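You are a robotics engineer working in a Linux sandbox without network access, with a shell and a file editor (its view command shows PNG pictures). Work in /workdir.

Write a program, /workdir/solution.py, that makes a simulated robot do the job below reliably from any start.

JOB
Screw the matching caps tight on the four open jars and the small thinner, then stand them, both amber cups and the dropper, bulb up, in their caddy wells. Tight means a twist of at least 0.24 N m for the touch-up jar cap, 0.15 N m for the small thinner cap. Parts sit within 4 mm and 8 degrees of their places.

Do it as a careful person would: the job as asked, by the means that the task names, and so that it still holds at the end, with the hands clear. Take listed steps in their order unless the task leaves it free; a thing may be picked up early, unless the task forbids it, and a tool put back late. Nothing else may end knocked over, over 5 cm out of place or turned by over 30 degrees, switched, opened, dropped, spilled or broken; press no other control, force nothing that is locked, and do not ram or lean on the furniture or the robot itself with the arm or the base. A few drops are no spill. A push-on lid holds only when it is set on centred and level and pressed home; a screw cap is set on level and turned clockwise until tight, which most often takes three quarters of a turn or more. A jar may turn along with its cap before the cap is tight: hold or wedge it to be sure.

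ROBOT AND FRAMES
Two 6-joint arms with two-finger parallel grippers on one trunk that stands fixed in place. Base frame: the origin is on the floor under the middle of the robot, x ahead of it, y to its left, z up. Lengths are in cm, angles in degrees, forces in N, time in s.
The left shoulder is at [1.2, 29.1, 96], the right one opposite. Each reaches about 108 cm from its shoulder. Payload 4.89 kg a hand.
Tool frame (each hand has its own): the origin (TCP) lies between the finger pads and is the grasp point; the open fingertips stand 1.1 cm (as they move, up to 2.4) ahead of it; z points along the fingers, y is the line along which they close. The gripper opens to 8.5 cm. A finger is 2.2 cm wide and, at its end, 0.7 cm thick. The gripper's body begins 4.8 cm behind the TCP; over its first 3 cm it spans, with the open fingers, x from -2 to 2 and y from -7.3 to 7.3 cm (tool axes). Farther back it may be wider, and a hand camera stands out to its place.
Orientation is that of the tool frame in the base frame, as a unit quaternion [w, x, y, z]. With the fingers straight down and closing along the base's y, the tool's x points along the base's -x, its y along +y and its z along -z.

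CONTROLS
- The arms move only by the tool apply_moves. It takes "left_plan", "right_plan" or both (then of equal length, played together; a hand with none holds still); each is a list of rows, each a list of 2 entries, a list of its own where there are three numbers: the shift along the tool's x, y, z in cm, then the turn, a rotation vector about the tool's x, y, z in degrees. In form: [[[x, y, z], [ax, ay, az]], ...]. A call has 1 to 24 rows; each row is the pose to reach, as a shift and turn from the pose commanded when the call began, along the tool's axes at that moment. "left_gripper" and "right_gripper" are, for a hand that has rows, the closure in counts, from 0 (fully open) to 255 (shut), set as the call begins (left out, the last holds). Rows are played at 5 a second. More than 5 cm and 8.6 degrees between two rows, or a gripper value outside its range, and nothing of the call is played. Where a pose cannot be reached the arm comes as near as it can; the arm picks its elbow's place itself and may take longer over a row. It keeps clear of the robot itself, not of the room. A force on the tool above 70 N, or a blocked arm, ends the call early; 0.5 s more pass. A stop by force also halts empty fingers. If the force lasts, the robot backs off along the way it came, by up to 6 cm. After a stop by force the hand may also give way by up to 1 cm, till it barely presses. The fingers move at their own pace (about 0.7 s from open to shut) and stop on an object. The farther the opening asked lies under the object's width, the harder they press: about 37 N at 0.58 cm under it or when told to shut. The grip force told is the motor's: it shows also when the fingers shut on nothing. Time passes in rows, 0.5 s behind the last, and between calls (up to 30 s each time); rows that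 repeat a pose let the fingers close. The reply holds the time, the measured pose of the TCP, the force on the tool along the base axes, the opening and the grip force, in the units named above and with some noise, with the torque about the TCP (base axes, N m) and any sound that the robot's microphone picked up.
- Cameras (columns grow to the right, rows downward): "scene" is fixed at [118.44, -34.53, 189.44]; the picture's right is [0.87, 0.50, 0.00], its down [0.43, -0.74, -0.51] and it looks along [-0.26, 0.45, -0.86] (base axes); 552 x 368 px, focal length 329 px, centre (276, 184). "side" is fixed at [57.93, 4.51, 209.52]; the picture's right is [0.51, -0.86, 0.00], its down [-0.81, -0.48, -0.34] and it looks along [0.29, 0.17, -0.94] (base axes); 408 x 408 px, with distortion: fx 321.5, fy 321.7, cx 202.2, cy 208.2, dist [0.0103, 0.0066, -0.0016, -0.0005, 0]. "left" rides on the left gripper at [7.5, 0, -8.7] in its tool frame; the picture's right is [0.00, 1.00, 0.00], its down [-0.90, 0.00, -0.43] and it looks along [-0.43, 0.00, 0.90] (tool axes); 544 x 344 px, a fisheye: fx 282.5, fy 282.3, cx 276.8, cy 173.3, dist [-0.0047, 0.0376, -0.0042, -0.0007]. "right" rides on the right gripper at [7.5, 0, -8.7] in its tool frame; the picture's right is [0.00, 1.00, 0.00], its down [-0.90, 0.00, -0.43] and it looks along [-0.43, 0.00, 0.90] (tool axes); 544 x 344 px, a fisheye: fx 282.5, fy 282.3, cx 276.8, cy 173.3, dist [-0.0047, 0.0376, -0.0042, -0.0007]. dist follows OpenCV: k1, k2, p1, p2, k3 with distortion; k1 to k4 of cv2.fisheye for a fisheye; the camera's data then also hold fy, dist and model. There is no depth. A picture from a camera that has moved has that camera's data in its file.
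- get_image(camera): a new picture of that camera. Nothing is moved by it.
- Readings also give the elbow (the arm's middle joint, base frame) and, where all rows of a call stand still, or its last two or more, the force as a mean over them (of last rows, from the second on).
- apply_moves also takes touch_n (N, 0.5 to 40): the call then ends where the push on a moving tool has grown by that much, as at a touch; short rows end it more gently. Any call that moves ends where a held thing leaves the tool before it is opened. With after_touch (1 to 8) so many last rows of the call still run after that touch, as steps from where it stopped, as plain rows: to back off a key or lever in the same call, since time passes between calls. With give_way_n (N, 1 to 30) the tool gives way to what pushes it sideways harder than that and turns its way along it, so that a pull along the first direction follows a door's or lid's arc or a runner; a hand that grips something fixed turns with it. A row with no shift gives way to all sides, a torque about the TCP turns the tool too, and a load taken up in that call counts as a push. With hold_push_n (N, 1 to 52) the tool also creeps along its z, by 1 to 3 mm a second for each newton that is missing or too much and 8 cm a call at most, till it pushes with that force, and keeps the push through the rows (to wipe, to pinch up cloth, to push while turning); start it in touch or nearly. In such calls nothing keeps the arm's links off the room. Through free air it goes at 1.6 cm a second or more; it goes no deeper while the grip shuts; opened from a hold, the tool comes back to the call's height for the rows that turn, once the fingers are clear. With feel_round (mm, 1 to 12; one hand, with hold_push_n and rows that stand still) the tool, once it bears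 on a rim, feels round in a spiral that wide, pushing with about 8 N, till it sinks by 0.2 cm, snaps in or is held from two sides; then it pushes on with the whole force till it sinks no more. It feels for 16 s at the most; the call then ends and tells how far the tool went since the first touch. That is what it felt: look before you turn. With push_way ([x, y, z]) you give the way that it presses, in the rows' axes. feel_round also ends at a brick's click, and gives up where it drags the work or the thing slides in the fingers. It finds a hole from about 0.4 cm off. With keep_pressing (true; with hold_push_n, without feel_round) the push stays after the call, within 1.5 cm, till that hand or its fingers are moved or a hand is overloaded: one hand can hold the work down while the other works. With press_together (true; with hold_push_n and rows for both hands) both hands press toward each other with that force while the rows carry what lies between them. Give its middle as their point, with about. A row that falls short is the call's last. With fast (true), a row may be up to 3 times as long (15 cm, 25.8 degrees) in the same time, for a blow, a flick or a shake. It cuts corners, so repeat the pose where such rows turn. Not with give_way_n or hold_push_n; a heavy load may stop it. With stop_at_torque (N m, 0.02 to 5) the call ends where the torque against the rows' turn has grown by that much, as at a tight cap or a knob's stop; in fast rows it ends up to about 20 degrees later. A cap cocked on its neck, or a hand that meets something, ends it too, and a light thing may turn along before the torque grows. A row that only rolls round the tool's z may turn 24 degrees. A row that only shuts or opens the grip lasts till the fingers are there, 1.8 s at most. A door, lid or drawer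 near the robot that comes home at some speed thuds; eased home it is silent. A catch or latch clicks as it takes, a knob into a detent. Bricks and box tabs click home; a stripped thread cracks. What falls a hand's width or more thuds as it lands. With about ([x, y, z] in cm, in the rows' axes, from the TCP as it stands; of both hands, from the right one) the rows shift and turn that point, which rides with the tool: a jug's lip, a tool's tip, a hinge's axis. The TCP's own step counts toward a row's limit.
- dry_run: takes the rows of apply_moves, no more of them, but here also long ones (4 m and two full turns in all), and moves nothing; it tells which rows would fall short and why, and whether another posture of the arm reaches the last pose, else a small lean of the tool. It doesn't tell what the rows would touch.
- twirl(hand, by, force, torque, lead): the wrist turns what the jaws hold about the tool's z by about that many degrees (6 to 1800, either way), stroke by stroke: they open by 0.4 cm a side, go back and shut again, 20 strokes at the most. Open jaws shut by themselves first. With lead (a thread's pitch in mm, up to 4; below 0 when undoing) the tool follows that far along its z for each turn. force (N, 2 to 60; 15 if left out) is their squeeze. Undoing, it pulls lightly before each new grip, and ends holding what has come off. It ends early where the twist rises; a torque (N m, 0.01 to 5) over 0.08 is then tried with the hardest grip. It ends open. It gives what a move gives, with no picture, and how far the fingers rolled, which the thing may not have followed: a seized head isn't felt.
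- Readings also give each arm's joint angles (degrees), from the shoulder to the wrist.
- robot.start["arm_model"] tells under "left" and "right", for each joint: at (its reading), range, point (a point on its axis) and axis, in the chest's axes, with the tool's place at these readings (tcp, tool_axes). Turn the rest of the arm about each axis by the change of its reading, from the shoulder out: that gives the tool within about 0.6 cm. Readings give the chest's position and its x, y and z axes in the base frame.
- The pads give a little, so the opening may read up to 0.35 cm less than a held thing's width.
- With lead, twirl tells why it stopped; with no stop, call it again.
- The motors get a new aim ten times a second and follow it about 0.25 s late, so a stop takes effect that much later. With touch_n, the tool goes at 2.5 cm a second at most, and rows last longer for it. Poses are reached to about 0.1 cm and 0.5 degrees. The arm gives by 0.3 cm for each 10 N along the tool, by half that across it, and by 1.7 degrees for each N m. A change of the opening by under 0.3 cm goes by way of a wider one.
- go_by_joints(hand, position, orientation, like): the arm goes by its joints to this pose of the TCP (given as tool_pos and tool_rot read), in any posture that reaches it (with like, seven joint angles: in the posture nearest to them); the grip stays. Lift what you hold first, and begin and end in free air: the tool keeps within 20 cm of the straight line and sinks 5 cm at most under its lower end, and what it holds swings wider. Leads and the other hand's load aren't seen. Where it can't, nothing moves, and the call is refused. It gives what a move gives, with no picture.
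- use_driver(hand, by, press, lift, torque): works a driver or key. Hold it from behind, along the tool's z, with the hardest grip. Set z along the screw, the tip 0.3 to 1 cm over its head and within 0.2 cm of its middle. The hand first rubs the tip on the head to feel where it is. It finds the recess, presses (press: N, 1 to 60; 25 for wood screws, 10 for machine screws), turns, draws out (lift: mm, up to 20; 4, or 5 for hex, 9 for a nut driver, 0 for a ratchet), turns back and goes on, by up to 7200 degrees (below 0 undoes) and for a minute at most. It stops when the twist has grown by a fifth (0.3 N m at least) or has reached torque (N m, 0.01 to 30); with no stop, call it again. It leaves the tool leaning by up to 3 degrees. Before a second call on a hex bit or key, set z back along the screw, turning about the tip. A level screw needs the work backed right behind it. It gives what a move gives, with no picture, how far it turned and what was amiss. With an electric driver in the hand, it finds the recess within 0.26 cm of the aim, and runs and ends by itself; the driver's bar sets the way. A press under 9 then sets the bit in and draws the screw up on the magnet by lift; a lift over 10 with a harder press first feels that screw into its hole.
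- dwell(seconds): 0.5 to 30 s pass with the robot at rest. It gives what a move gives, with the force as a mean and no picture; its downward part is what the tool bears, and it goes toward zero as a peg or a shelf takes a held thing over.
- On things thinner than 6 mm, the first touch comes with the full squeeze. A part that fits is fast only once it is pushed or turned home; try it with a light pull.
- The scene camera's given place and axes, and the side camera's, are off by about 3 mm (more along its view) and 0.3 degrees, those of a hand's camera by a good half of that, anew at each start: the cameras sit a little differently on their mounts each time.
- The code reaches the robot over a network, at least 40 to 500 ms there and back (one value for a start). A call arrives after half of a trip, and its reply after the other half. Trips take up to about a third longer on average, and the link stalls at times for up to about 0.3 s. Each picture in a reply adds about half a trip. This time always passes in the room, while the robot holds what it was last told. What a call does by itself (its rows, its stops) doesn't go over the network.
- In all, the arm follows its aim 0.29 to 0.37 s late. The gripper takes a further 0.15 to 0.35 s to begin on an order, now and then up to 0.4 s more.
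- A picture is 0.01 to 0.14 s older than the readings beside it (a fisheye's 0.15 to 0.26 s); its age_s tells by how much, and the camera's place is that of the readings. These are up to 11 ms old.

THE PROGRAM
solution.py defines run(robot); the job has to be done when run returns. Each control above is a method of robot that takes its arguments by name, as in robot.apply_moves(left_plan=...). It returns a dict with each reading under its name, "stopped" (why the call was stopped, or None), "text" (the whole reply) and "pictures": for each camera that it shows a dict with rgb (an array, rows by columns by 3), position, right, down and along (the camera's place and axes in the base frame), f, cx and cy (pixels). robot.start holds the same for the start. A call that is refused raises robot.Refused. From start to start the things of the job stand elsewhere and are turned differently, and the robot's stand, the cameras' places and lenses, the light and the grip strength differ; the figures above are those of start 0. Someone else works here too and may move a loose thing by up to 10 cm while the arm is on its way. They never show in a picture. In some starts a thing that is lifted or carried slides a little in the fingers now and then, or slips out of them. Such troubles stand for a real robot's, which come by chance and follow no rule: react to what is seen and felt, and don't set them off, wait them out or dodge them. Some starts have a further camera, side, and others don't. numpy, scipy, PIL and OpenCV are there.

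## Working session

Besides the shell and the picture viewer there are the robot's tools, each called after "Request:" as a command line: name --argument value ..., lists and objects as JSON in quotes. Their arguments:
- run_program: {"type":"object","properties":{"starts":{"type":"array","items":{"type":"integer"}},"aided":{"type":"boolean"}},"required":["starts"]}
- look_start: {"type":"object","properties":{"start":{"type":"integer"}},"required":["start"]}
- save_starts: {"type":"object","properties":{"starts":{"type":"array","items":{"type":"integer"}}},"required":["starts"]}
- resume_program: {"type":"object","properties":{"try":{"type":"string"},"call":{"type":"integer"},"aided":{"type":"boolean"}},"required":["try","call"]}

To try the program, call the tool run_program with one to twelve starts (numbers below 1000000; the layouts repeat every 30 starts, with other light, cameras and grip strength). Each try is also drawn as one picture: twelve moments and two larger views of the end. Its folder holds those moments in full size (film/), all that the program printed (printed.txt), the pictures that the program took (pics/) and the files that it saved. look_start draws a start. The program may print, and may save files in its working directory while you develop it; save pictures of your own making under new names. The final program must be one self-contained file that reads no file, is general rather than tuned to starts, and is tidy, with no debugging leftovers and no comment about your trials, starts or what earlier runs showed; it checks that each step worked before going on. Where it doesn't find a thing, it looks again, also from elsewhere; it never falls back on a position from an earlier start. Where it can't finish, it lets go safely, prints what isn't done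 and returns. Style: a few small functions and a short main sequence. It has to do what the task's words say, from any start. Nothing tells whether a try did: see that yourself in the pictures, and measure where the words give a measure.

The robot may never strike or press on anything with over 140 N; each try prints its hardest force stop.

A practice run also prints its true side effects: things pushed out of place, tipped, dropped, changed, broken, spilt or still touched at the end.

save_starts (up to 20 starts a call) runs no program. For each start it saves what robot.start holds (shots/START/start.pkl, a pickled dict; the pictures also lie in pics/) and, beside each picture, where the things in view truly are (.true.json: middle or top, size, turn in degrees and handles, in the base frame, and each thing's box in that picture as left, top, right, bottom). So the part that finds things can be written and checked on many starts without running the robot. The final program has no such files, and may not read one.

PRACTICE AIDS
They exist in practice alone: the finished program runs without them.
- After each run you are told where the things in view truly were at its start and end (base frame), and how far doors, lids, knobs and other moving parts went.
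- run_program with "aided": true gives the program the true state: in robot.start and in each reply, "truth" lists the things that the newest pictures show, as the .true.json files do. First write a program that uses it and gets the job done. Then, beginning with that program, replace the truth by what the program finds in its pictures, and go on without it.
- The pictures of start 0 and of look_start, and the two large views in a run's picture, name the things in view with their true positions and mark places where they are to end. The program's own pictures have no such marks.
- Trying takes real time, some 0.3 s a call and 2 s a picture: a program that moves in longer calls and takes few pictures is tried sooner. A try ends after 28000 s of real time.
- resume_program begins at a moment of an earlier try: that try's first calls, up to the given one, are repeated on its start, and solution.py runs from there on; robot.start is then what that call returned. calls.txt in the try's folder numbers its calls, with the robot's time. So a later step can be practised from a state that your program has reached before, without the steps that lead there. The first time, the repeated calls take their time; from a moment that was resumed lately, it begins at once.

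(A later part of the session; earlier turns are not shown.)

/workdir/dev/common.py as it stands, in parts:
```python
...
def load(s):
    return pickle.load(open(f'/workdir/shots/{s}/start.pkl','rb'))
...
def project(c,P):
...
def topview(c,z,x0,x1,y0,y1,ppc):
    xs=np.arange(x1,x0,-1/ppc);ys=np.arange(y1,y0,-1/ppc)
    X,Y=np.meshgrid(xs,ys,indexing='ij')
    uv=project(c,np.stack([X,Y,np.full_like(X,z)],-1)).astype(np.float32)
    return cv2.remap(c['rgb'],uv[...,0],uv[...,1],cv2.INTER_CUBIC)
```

View /workdir/pics/m1.png

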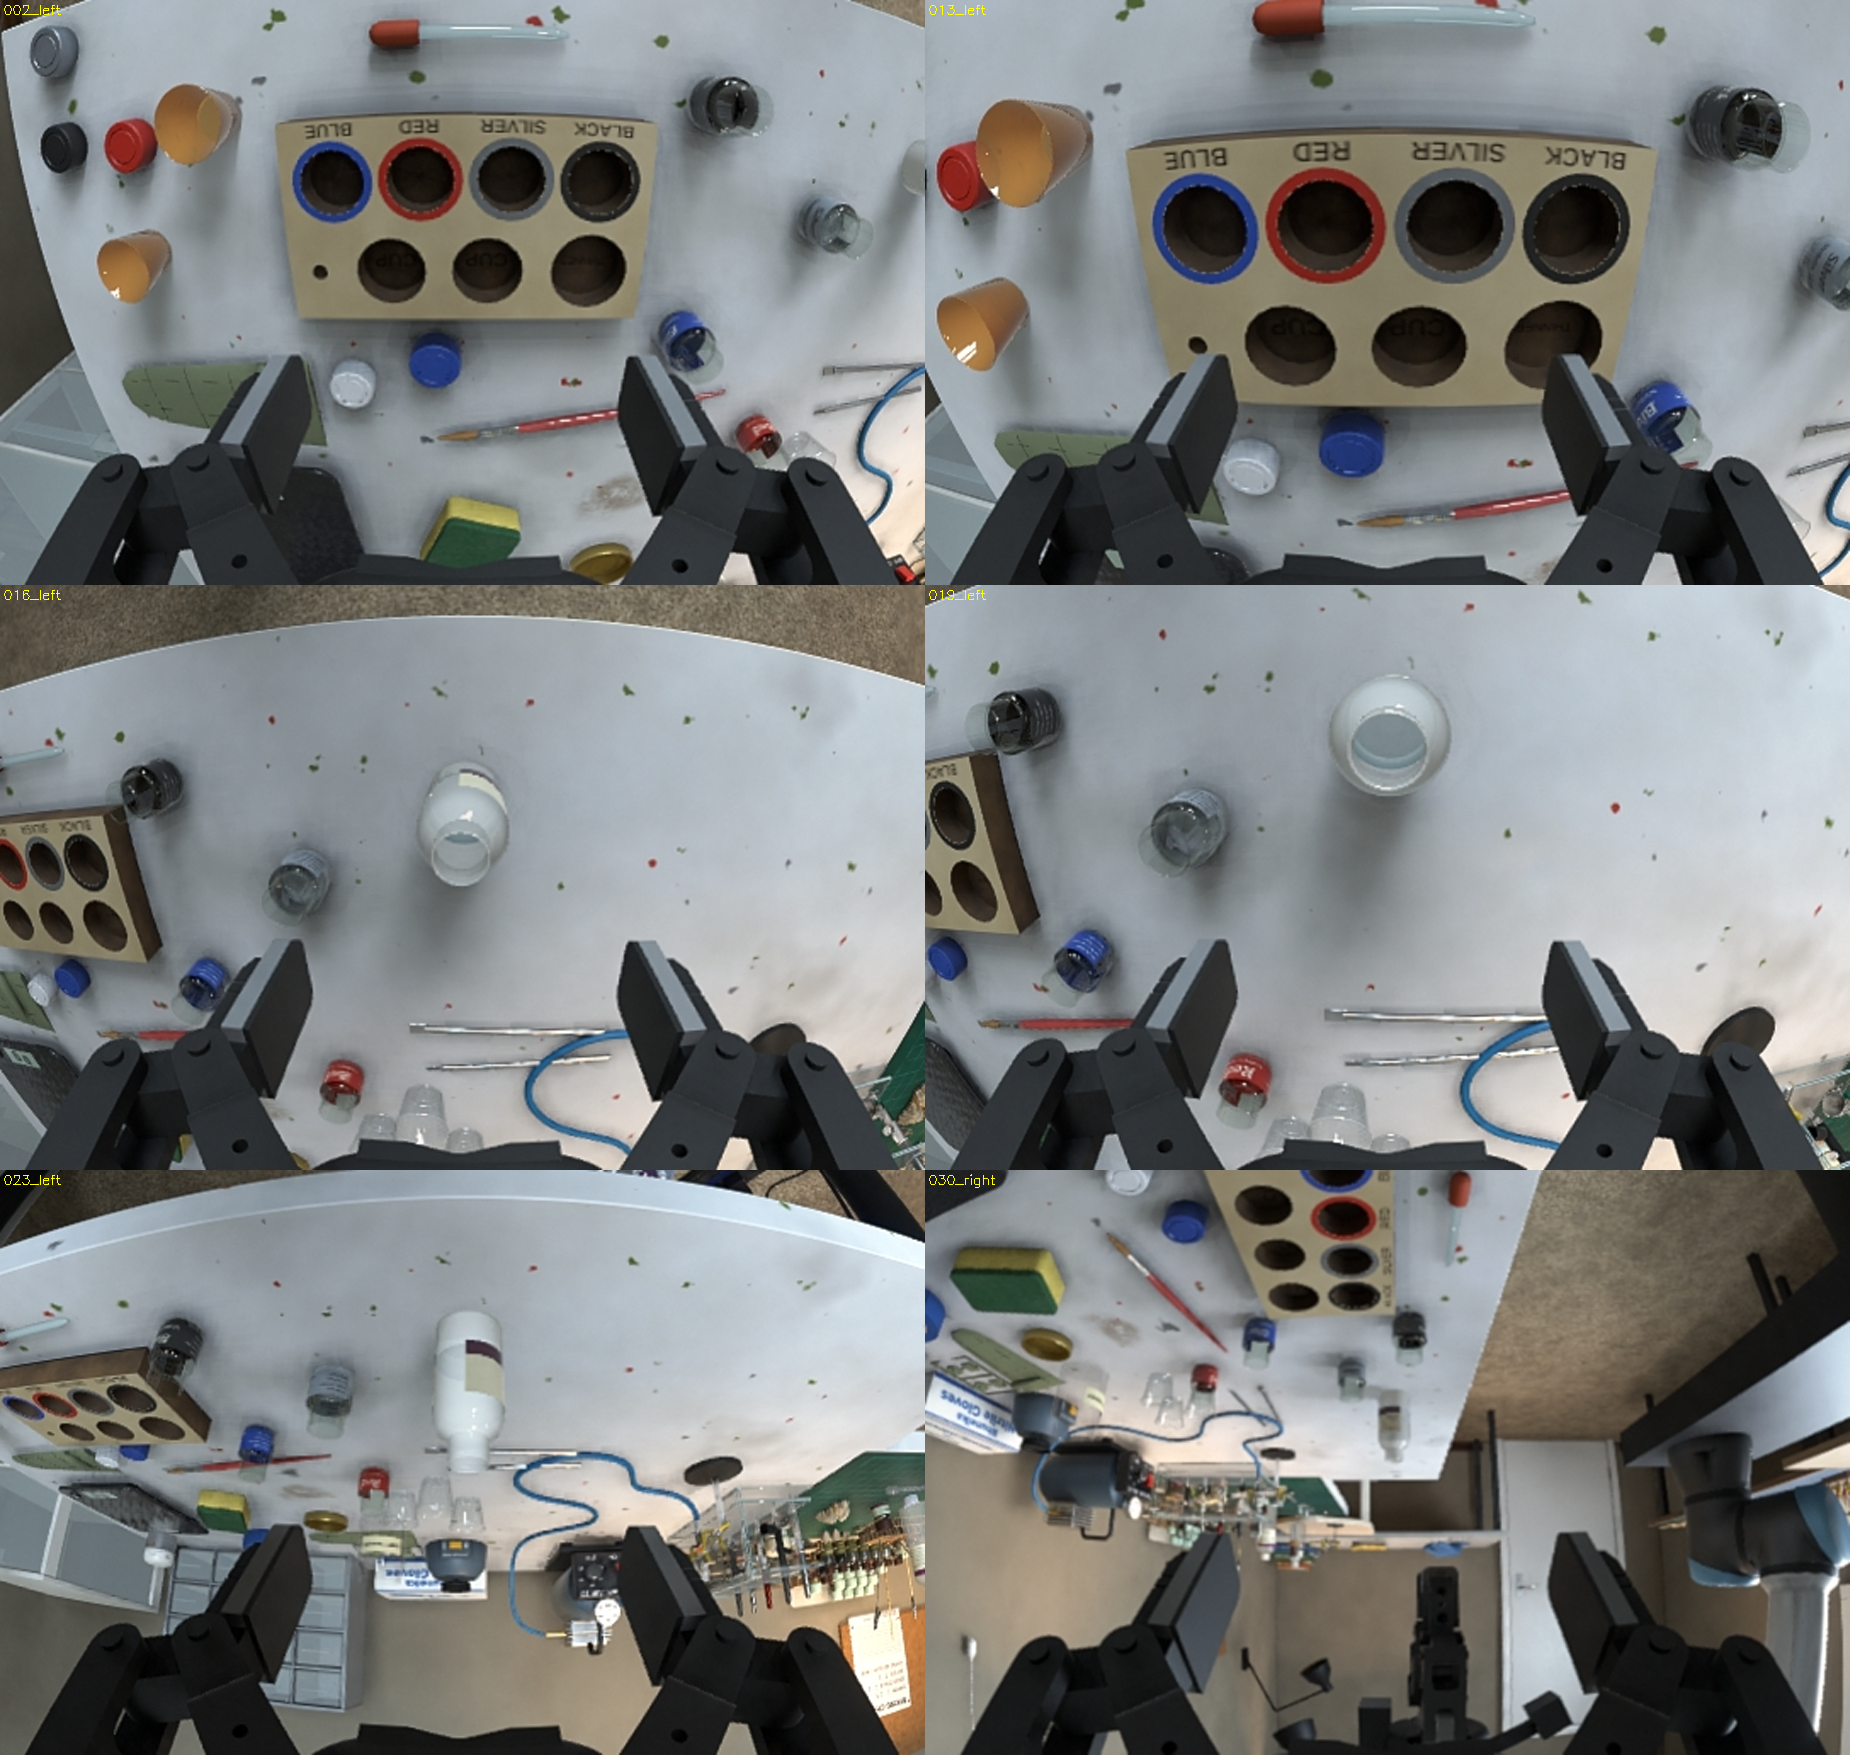

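View /workdir/pics/m2.png

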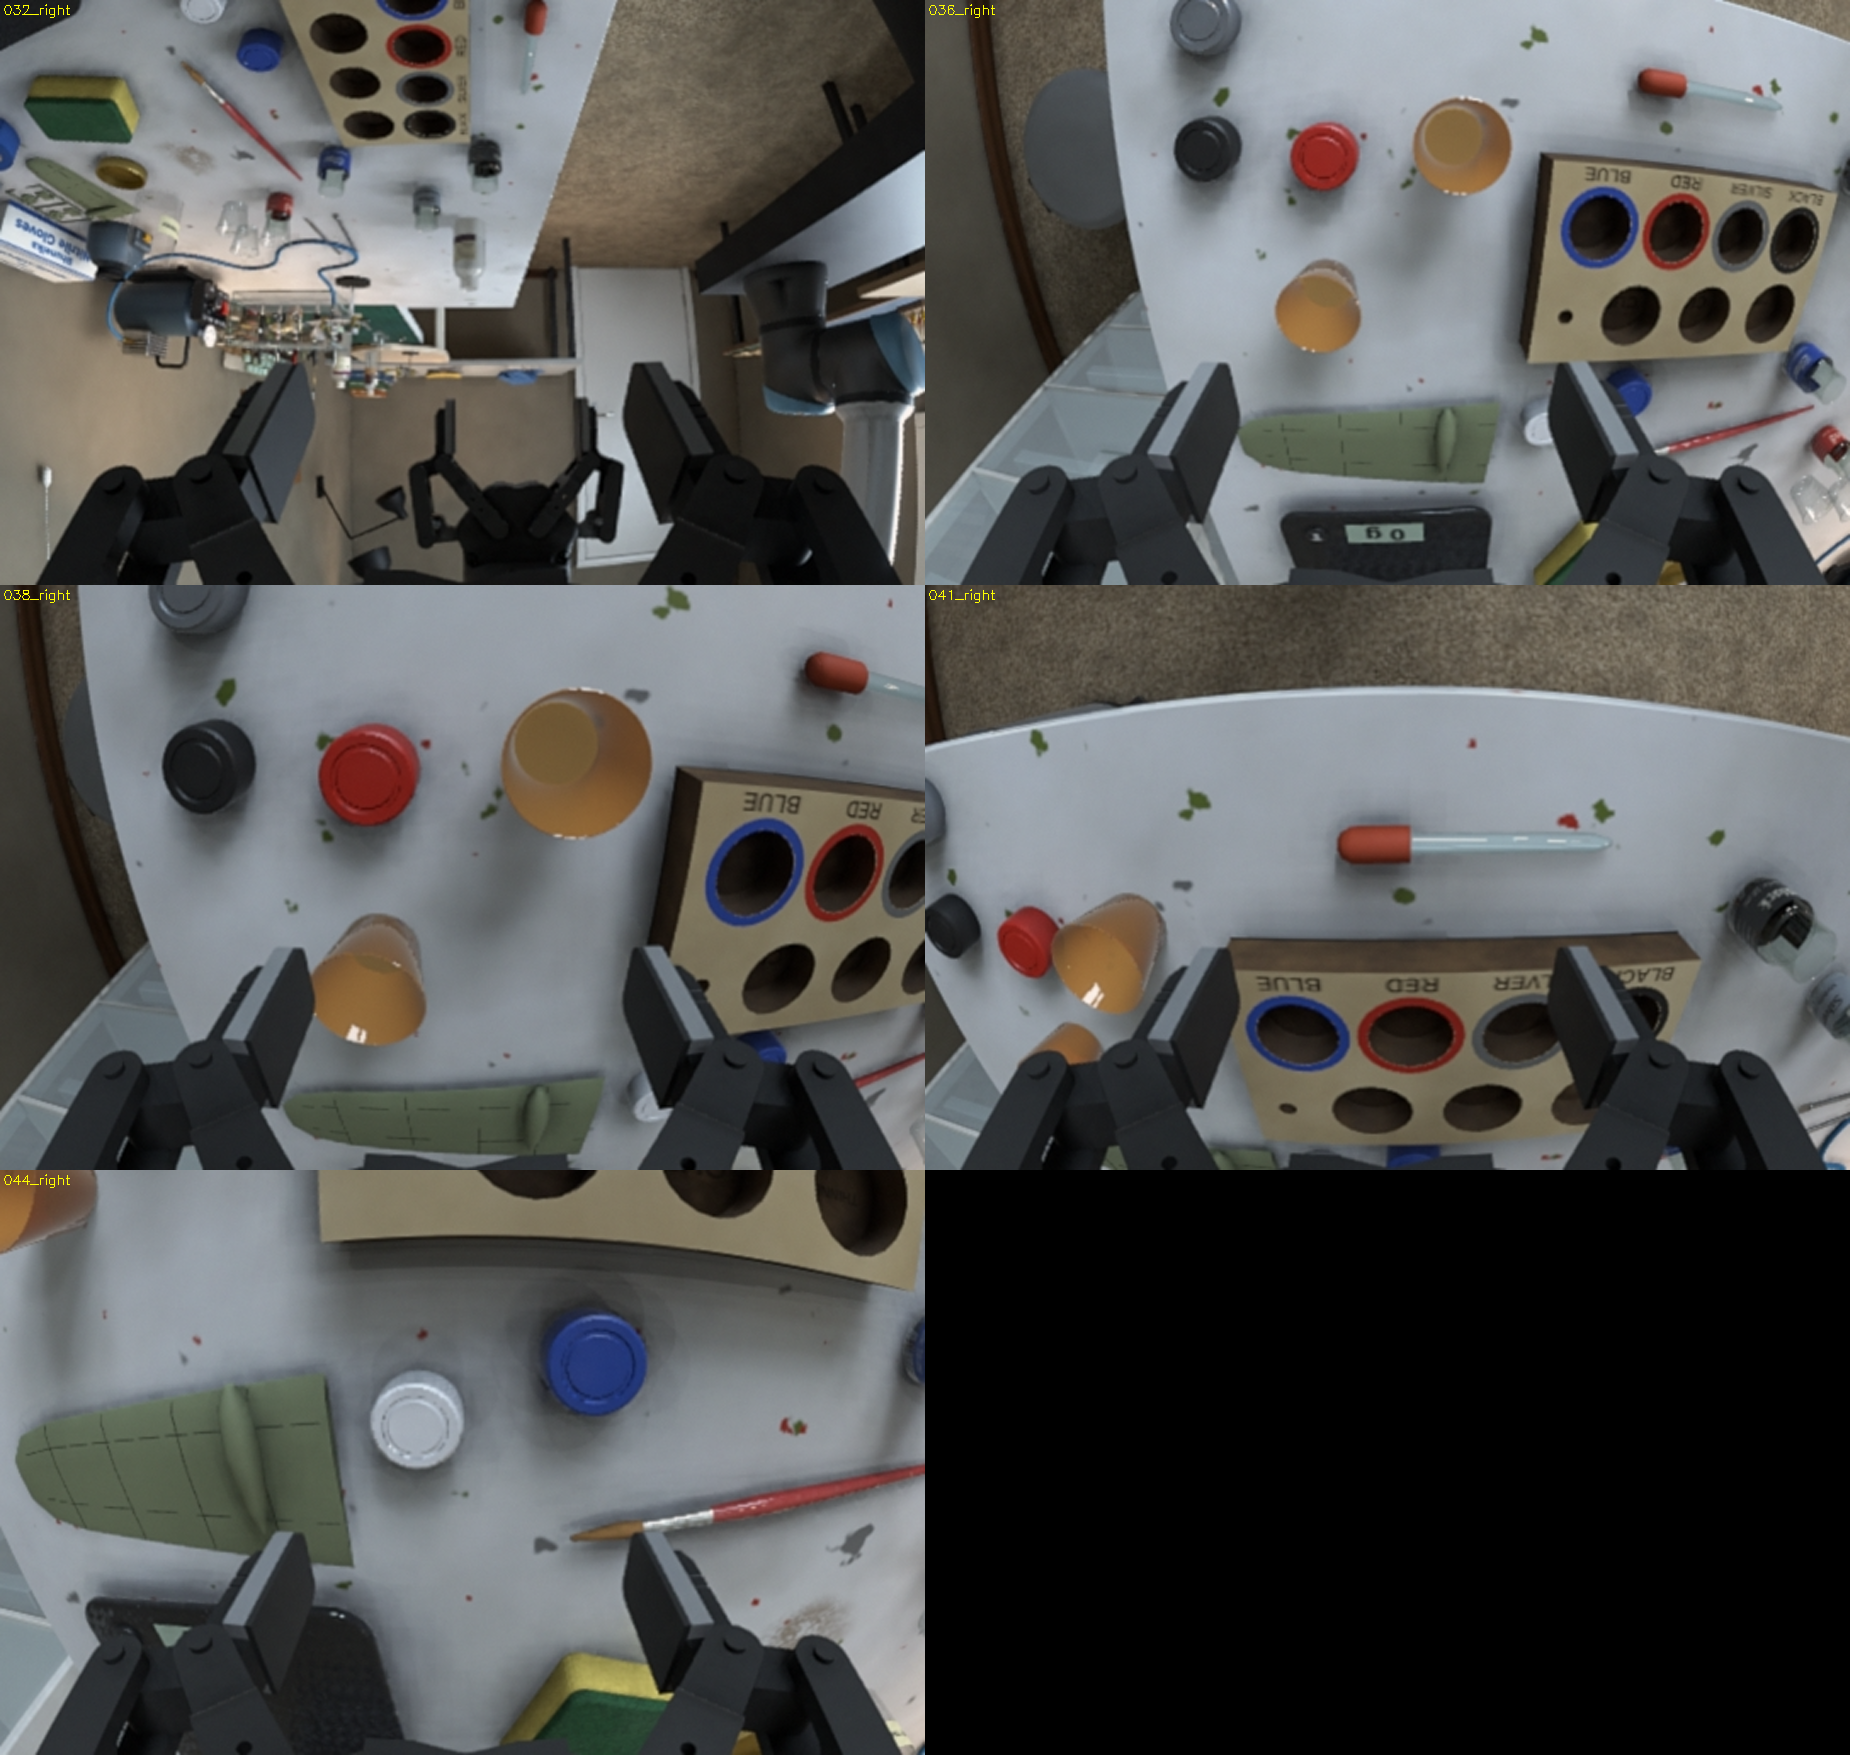

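```bash
cd /workdir; python3 - <<'E'
import sys; sys.path.insert(0,'/workdir/dev')
from common import *
def L(n): return pickle.load(open(glob.glob(f'runs/004_start28/shot_{n:03d}*')[0],'rb'))
out=[]
for n in (1,2):
    c=L(n)['pic']
    im=topview(c,76.4,63.8-7,63.8+7,3-12,3+12,50)
    g=cv2.cvtColor(im,cv2.COLOR_RGB2GRAY)
    out.append(im)
    m=(g<0.62*np.median(g[100:600,100:1100][g[100:600,100:1100]>90])).astype(np.uint8)
    m=cv2.morphologyEx(m,cv2.MORPH_OPEN,np.ones((9,9)))
    cs,_=cv2.findContours(m,cv2.RETR_LIST,cv2.CHAIN_APPROX_NONE)
    for k in cs:
        if len(k)>80:
            (x,y),(a,b),_=cv2.fitEllipse(k); print(n,'x',round(7-y/50,2),'y',round(12-x/50,2),'d',round(a/50,2),round(b/50,2))
cv2.imwrite('pics/m1.png',np.vstack(out)[...,::-1])
# side views: plane through the object facing the camera
def side(c,p,w=4,h=11,ppc=60):
    v=np.array(p[:2])-c['position'][:2]; v/=np.linalg.norm(v); e=np.array([v[1],-v[0],0])
    U,Z=np.meshgrid(np.arange(-w,w,1/ppc),np.arange(h,-2,-1/ppc))
    P=np.array([p[0],p[1],74])+U[...,None]*e+Z[...,None]*np.array([0,0,1])
    uv=project(c,P).astype(np.float32)
    im=cv2.remap(c['rgb'],uv[...,0],uv[...,1],cv2.INTER_CUBIC)
    for z in range(0,h): cv2.line(im,(0,(h-z)*ppc),(20,(h-z)*ppc),(255,255,0),1)
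    return im
c=L(5)['pic']; print(c['position'])
cv2.imwrite('pics/m2.png',np.hstack([side(c,[58.3,37.2]),side(c,[63.1,27.1]),side(c,[81.6,27]),side(c,[71.8,17.5])])[...,::-1])
E
```

```text
1 x -6.17 y 11.73 d 0.66 2.0
1 x -2.41 y 1.98 d 3.55 3.57
1 x -2.4 y -7.48 d 4.35 4.37
1 x -2.4 y -2.75 d 4.34 4.35
1 x -2.39 y 6.72 d 4.37 4.38
1 x 2.72 y -8.68 d 0.85 0.86
1 x 2.72 y -4.53 d 3.84 3.85
1 x 2.72 y 0.79 d 3.84 3.84
1 x 2.72 y 6.51 d 4.31 4.34
1 x 6.34 y -2.95 d 1.35 8.55
1 x 6.39 y 11.76 d 0.58 1.67
2 x -6.02 y -7.9 d 0.2 0.95
2 x -6.03 y -3.01 d 0.23 4.17
2 x -6.01 y 1.65 d 0.19 4.47
2 x -6.27 y 11.46 d 1.26 1.71
2 x -3.12 y 0.18 d 0.25 0.88
2 x -2.01 y 0.18 d 0.3 0.83
2 x -2.56 y 2.09 d 3.49 3.57
2 x -2.57 y -7.26 d 4.32 4.33
2 x -2.56 y -2.57 d 4.33 4.33
2 x -2.55 y 6.79 d 4.34 4.35
2 x 2.49 y -8.44 d 0.84 0.86
2 x 2.49 y -4.34 d 3.79 3.82
2 x 2.5 y 0.92 d 3.79 3.81
2 x 5.58 y -10.96 d 0.56 4.42
2 x 5.54 y -8.4 d 2.45 4.98
2 x 6.2 y -2.0 d 1.69 5.93
2 x 3.52 y 6.97 d 3.97 7.55
2 x 4.89 y 10.55 d 2.23 4.43
[34.56 37.   93.88]
```

View /workdir/pics/m1.png

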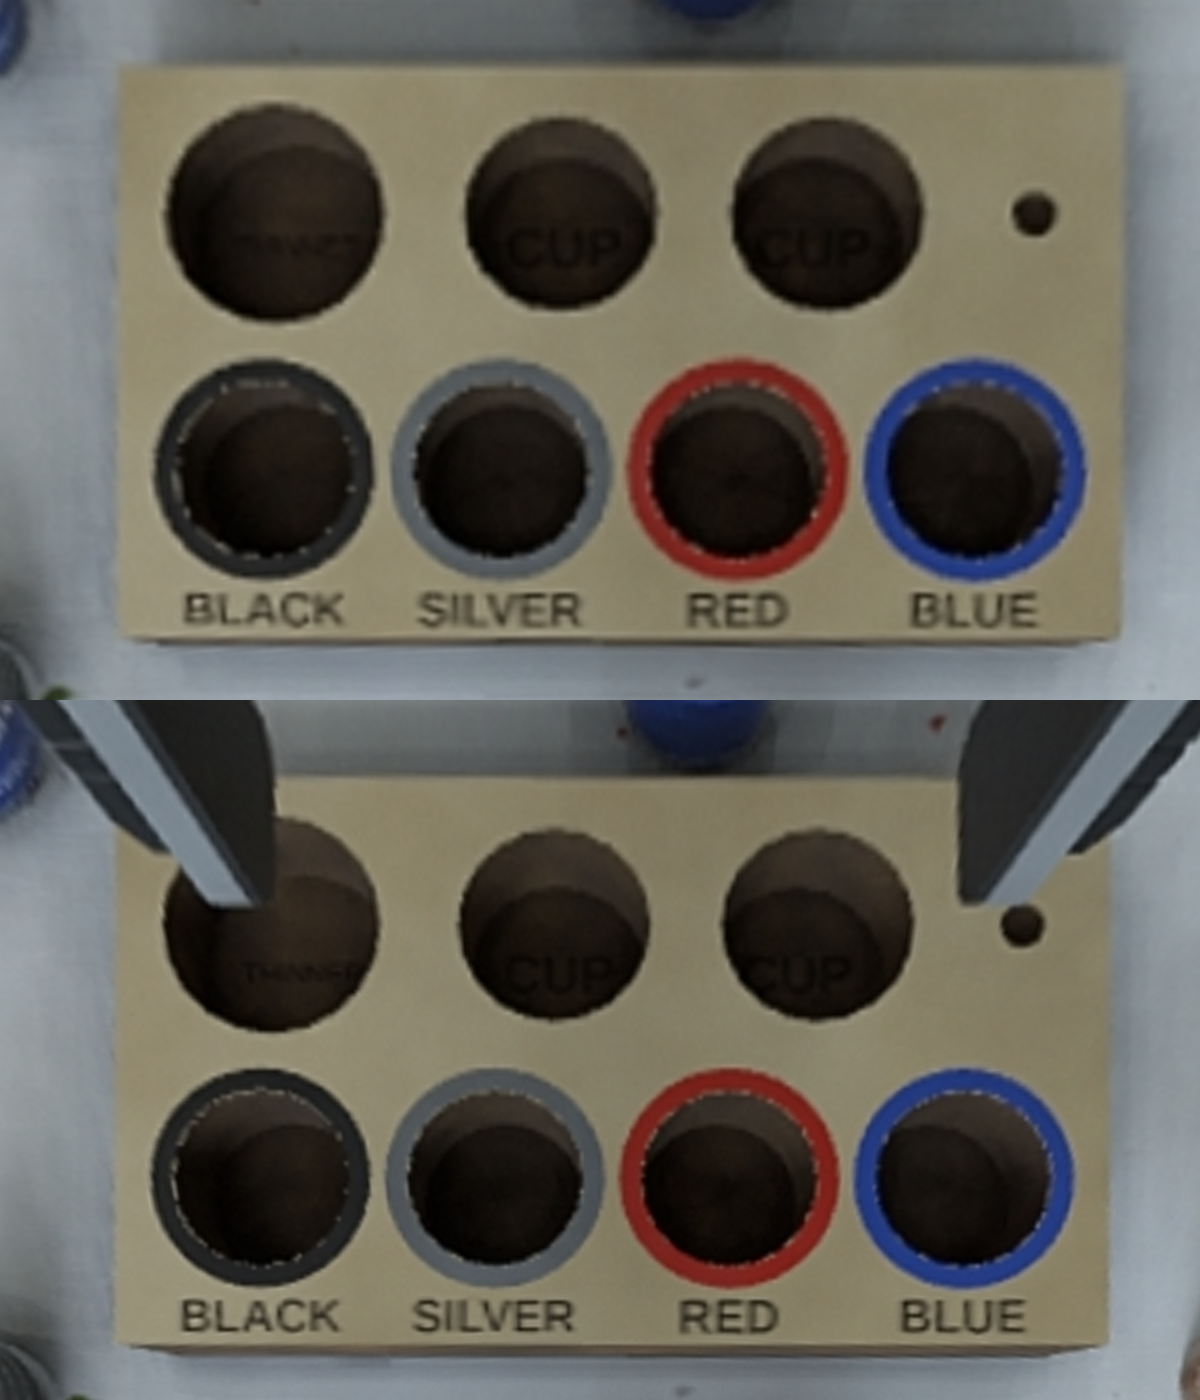

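View /workdir/pics/m2.png

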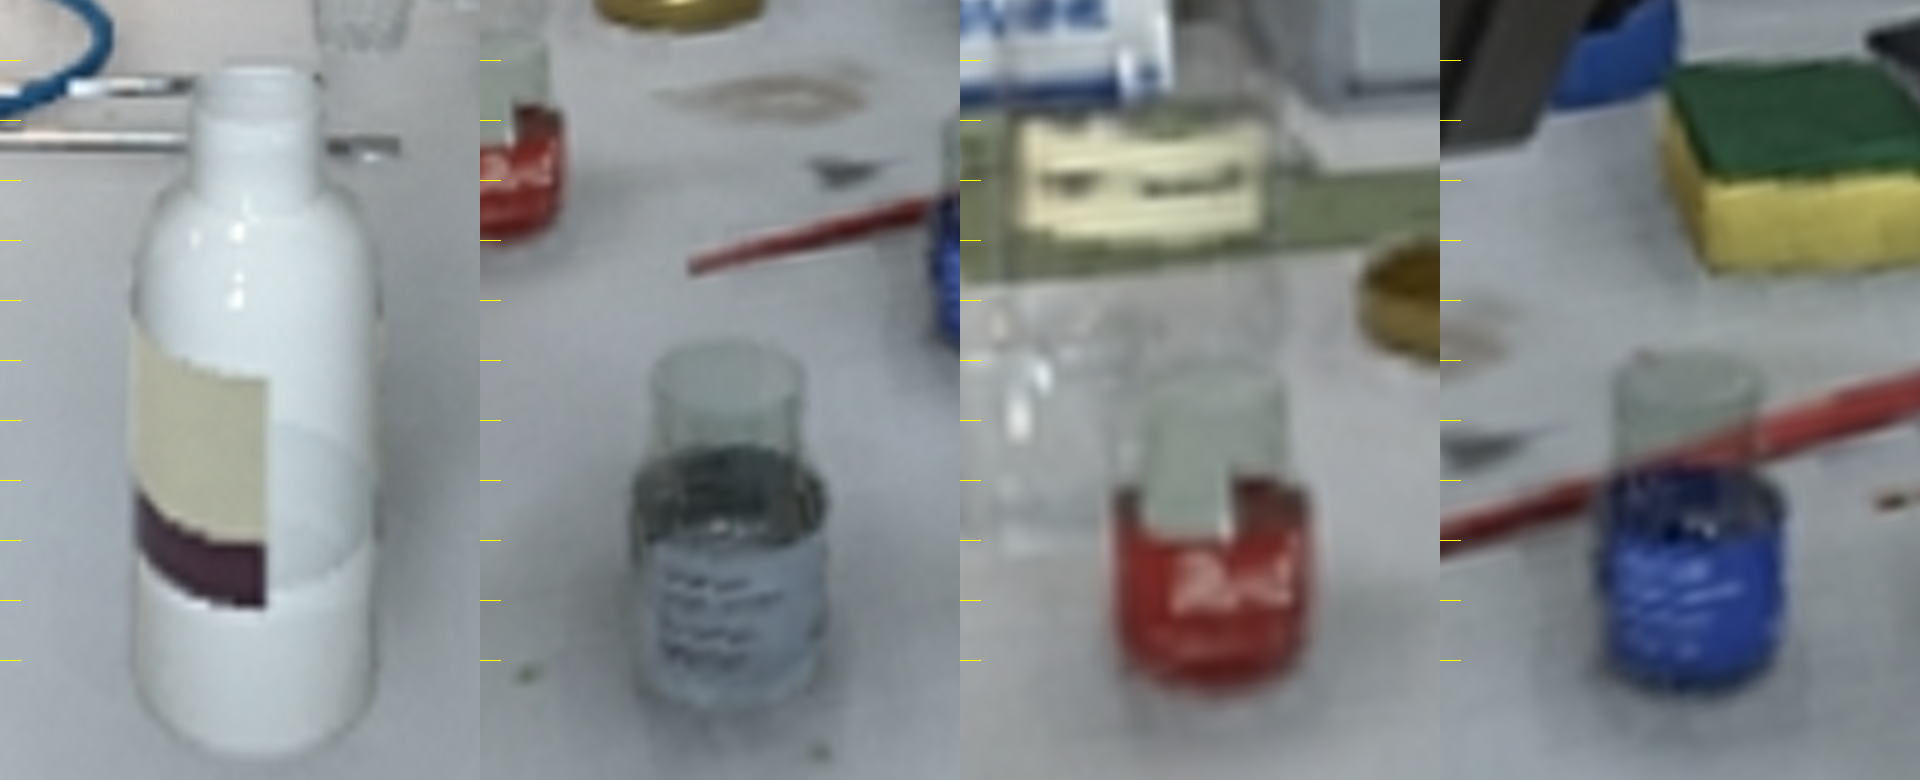

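```bash
cd /workdir; cat > dev/base0.py <<'E'
import numpy as np, pickle, time, json
from scipy.spatial.transform import Rotation as Rot
np.set_printoptions(suppress=True,linewidth=200)
def quat_R(q): return Rot.from_quat([q[1],q[2],q[3],q[0]]).as_matrix()
def R_quat(R):
    q=Rot.from_matrix(R).as_quat(); return [float(q[3]),float(q[0]),float(q[1]),float(q[2])]
DOWN=np.diag([-1.,1,-1])
def tool_R(yaw,tilt=0,roll=0):
    return Rot.from_euler('z',yaw,degrees=True).as_matrix()@Rot.from_euler('y',-tilt,degrees=True).as_matrix()@DOWN@Rot.from_euler('z',roll,degrees=True).as_matrix()
def counts(w): return int(np.clip(round((8.52-w)*30),0,255))
STILL=[[0,0,0],[0,0,0]]
class B:
    def __init__(s,robot):
        s.r=robot; s.last=robot.start; s.n=0; s.cmd={h:s.pose(h) for h in ('left','right')}; s.watch=[]
    def pose(s,h): return np.array(s.last[h+'_tool_pos']),quat_R(s.last[h+'_tool_rot'])
    def call(s,name,**k):
        t=time.time(); r=getattr(s.r,name)(**k)
        if 'left_tool_pos' in r: s.last=r
        s.dt=time.time()-t
        return r
    def rep(s,h,tag=''):
        r=s.last; p,R=s.pose(h)
        std=('clock','left_','right_','chest','left j','right j')
        extra=[l for l in r['text'].split('\n') if not l.startswith(std)]
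        print(f"{tag} t{r['clock']} {h} p{p} F{r[h+'_contact_force']} M{r[h+'_moment']} w{r[h+'_gripper_width']} g{r[h+'_grasp_force']} q7 {r[h+'_joint angles'][6]}",r['stopped'] or '',extra or '')
        if 'truth' in r and s.watch:
            print('      ',[(t['name'][-7:],t['centre'],t.get('yaw'),t.get('tilt')) for t in r['truth'] if any(np.hypot(t['centre'][0]-w[0],t['centre'][1]-w[1])<3 for w in s.watch)])
    def rows(s,h,rows,grip=None,tag='rows',**k):
        k[h+'_plan']=rows
        if grip is not None: k[h+'_gripper']=int(grip)
        r=s.call('apply_moves',**k)
        p0,R0=s.cmd[h]
        s.cmd[h]=(p0+R0@np.array(rows[-1][0]),R0@Rot.from_rotvec(rows[-1][1],degrees=True).as_matrix())
        if r['stopped'] or 'hold_push_n' in k or np.linalg.norm(s.cmd[h][0]-s.pose(h)[0])>1: s.cmd[h]=s.pose(h)
        s.rep(h,tag); return r
    def move(s,h,p,R=None,grip=None,step=4.5,ang=8,hold=0,**k):
        p0,R0=s.cmd[h]; R=R0 if R is None else R
        d=R0.T@(np.array(p,float)-p0); w=Rot.from_matrix(R0.T@R).as_rotvec(degrees=True)
        n=max(1,int(np.ceil(max(np.linalg.norm(d)/step,np.linalg.norm(w)/ang))))
        if n+hold>24:
            s.move(h,p0+R0@d/2,R0@Rot.from_rotvec(w/2,degrees=True).as_matrix(),grip,step,ang,0,**k)
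            return s.move(h,p,R,grip,step,ang,hold,**k)
        rows=[[(d*i/n).tolist(),(w*i/n).tolist()] for i in range(1,n+1)]
        rows+=[rows[-1]]*hold
        return s.rows(h,rows,grip,tag=f'move{np.round(p,2)}',**k)
    def settle(s,h,p,R=None,tol=0.03):
        for i in range(4):
            e=np.array(p)-s.pose(h)[0]
            if np.linalg.norm(e)<tol: break
            s.move(h,s.cmd[h][0]+e,R)
    def grip(s,h,g): return s.rows(h,[STILL],g,tag=f'grip{g}')
    def roll(s,h,deg,step=20,**k):
        n=int(np.ceil(abs(deg)/step))
        return s.rows(h,[[[0,0,0],[0,0,deg*i/n]] for i in range(1,n+1)],tag=f'roll{deg}',**k)
    def shot(s,cam,name=None):
        r=s.call('get_image',camera=cam)
        s.n+=1
        pickle.dump({'pic':r['pictures'][cam],'read':{k:v for k,v in s.last.items() if k!='pictures'},'truth':r.get('truth')},open(f'shot_{s.n:03d}_{name or cam}.pkl','wb'))
        return r
def things(t,name): return [x for x in t if x['name']==name]
E
cat > dev/p1.py <<'E'
def run(robot):
    b=B(robot); h='left'
    b.move(h,[68,30,90],tool_R(0)); b.move(h,[70,32,78],tool_R(0),grip=220)
    b.rows(h,[STILL]*3);b.rows(h,[STILL]*3)
    b.move(h,[70,32,75],step=0.15,touch_n=2); b.rows(h,[STILL]*3)
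    b.move(h,[70,32,77],grip=counts(3.4),hold=2)
    b.move(h,[70,32,75],step=0.15,touch_n=2); b.rows(h,[STILL]*3)
    b.move(h,[70,32,86],grip=counts(5))
    b.move(h,[73.5,1,86],tool_R(90))
    b.move(h,[73.5,1,77.5]); b.settle(h,[73.5,1,77.5]); b.watch=[[73.5,1],[71.8,17.5]]
    b.move(h,b.cmd[h][0]-[0,0,0.8]); b.grip(h,255)
    b.move(h,[73.5,1,84]); b.shot(h)
    b.move(h,[71.8,17.5,83],tool_R(140)); b.settle(h,[71.8,17.5,83]); b.shot(h)
    b.move(h,b.cmd[h][0]-[0,0,3],step=0.15,touch_n=2); b.rows(h,[STILL]*3); b.shot(h)
    for i in range(8): b.roll(h,40,hold_push_n=8)
    b.rows(h,[STILL]*3); b.shot(h)
    for k in range(2):
        b.grip(h,counts(4.6)); b.roll(h,-300); b.grip(h,255)
        for i in range(5): b.roll(h,60,hold_push_n=25+20*k,stop_at_torque=0.4); b.rows(h,[STILL]*3,hold_push_n=25+20*k)
    b.grip(h,counts(5)); b.move(h,[71.8,17.5,90]); b.shot(h)
E
cat dev/base0.py dev/p1.py > solution.py
```

```text
(no output)
```

Request:
run_program --starts '[28]' --aided true

```text
start 28: the program ran to its end; ended at 100 s after 68 calls; force stops 0; side effects: none; picture: runs/005_start28/film.png
truly, at the start (base frame, cm): paint caddy middle [63.8, 3.0, 75.2], turned -90.0 degrees; touch-up jar middle [56.6, 17.5, 76.4], turned -68.0 degrees; touch-up jar middle [63.1, 27.1, 76.4], turned -3.0 degrees; touch-up jar middle [81.6, 27.0, 76.4], turned -86.0 degrees; touch-up jar middle [71.8, 17.5, 76.4], turned -12.0 degrees; small thinner bottle middle [58.3, 37.2, 78.8], turned 125.0 degrees; amber measuring cup middle [57.4, -11.9, 75.9], turned 173.0 degrees; amber measuring cup middle [65.8, -18.8, 75.9], turned -8.0 degrees; paint dropper middle [53.5, 3.2, 74.5], turned -5.0 degrees; touch-up jar cap middle [57.6, -24.7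, 74.8], turned 42.0 degrees; touch-up jar cap middle [50.9, -24.4, 74.8], turned 41.0 degrees; touch-up jar cap middle [58.3, -18.4, 74.8], turned -24.0 degrees; touch-up jar cap middle [73.5, 1.0, 74.8], turned 6.0 degrees; small thinner cap middle [75.6, -4.8, 74.8], turned -18.0 degrees; left model wing middle [78.2, -17.0, 74.7], turned -90.0 degrees; kitchen scale tare button middle [86.8, -21.1, 75.9], slid to -0.0 (shut 0.0, open 0.2)
truly, at the end (base frame, cm): paint caddy middle [63.8, 3.0, 75.2], turned -90.0 degrees; touch-up jar middle [56.6, 17.5, 76.4], turned -68.0 degrees; touch-up jar middle [63.1, 27.1, 76.4], turned -3.0 degrees; touch-up jar middle [81.6, 27.0, 76.4], turned -86.0 degrees; touch-up jar middle [72.6, 17.5, 76.4], turned -139.0 degrees; small thinner bottle middle [58.3, 37.2, 78.8], turned 125.0 degrees; amber measuring cup middle [57.4, -11.9, 75.9], turned 173.0 degrees; amber measuring cup middle [65.8, -18.8, 75.9], turned -8.0 degrees; paint dropper middle [53.5, 3.2, 74.5], turned -5.0 degrees; touch-up jar cap middle [57.6, -24.7, 74.8], turned 42.0 degrees; touch-up jar cap middle [50.9, -24.4, 74.8], turned 41.0 degrees; touch-up jar cap middle [58.3, -18.4, 74.8], turned -24.0 degrees; touch-up jar cap middle [72.6, 17.5, 78.4], turned -144.0 degrees; small thinner cap middle [75.6, -4.8, 74.8], turned -18.0 degrees; art brush middle [79.0, 12.0, 74.5], turned -82.0 degrees; spare mixing cup middle [84.5, 33.5, 75.9], turned -50.0 degrees
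truly, parts that move: kitchen scale tare button slides from 0 (shut) to 2 (open) mm: -0 at the start, -0 to -0 on the way, -0 at the end
 0.6, 0.8] M[-0.01, -0.01, -0.01] w3.25 g42.1 q7 129.5  
       [('-up jar', [71.9, 17.4, 76.4], 157.0, 0), ('jar cap', [71.9, 17.4, 78.4], 156.0, 0)]
roll60 t81.6 left p[72.13 17.46 78.64] F[-1.5, -2.4, 35.9] M[-0.11, 0.19, 0.19] w3.25 g42.0 q7 69.6  
       [('-up jar', [72.0, 17.2, 76.4], 99.0, 1), ('jar cap', [72.0, 17.2, 78.3], 96.0, 1)]
rows t83.0 left p[72.16 17.45 78.63] F[-4.8, 0.5, 46.4] M[-0.07, 0.33, 0.0] w3.25 g41.4 q7 69.1  
       [('-up jar', [72.0, 17.2, 76.4], 99.0, 0), ('jar cap', [72.0, 17.2, 78.3], 95.0, 1)]
roll60 t85.1 left p[72.23 17.43 78.62] F[-1.0, -2.8, 44.5] M[-0.06, 0.28, 0.09] w3.25 g41.9 q7 9.5  
       [('-up jar', [72.0, 17.4, 76.4], 40.0, 1), ('jar cap', [72.0, 17.4, 78.3], 36.0, 1)]
rows t86.4 left p[72.23 17.44 78.62] F[0.5, -3.5, 45.0] M[-0.11, 0.3, 0.0] w3.25 g41.9 q7 9.3  
       [('-up jar', [72.0, 17.4, 76.4], 40.0, 0), ('jar cap', [72.0, 17.4, 78.3], 36.0, 0)]
roll60 t88.2 left p[72.2  17.39 78.6 ] F[-1.2, -1.8, 45.1] M[-0.07, 0.23, 0.15] w3.25 g42.0 q7 -50.1  
       [('-up jar', [72.1, 17.6, 76.4], -18.0, 0), ('jar cap', [72.1, 17.6, 78.3], -24.0, 0)]
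rows t89.8 left p[72.21 17.42 78.57] F[-0.1, -2.9, 45.7] M[0.0, 0.22, 0.06] w3.25 g42.0 q7 -50.6  
       [('-up jar', [72.1, 17.6, 76.4], -19.0, 0), ('jar cap', [72.1, 17.6, 78.3], -24.0, 0)]
roll60 t91.6 left p[72.25 17.42 78.55] F[-0.2, -2.9, 44.3] M[-0.08, 0.18, 0.18] w3.25 g41.9 q7 -110.2  
       [('-up jar', [72.4, 17.6, 76.4], -78.0, 1), ('jar cap', [72.4, 17.6, 78.3], -84.0, 1)]
rows t93.0 left p[72.25 17.44 78.55] F[-1.1, -2.8, 43.8] M[0.0, 0.17, -0.02] w3.25 g41.5 q7 -110.5  
       [('-up jar', [72.4, 17.7, 76.4], -79.0, 1), ('jar cap', [72.4, 17.7, 78.3], -84.0, 1)]
roll60 t94.8 left p[72.25 17.45 78.53] F[0.4, -1.7, 44.5] M[-0.04, 0.07, 0.17] w3.25 g41.4 q7 -170.2  
       [('-up jar', [72.5, 17.5, 76.4], -138.0, 1), ('jar cap', [72.5, 17.5, 78.3], -144.0, 1)]
rows t96.1 left p[72.25 17.46 78.52] F[-0.7, 0.0, 46.4] M[0.03, 0.04, 0.04] w3.25 g41.3 q7 -170.6  
       [('-up jar', [72.5, 17.5, 76.4], -139.0, 0), ('jar cap', [72.5, 17.5, 78.3], -144.0, 1)]
grip106 t98.4 left p[72.29 17.51 78.58] F[-0.3, 0.6, 0.5] M[-0.02, 0.0, 0.0] w5.0 g0.1 q7 -170.7  
       [('-up jar', [72.6, 17.5, 76.4], -139.0, 0), ('jar cap', [72.6, 17.5, 78.4], -144.0, 0)]
move[71.8 17.5 90. ] t99.7 left p[71.61 17.55 87.67] F[-0.1, 0.1, -0.1] M[-0.02, 0.02, 0.02] w5.0 g0.0 q7 -170.6  
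       [('-up jar', [72.6, 17.5, 76.4], -139.0, 0), ('jar cap', [72.6, 17.5, 78.4], -144.0, 0)]
```

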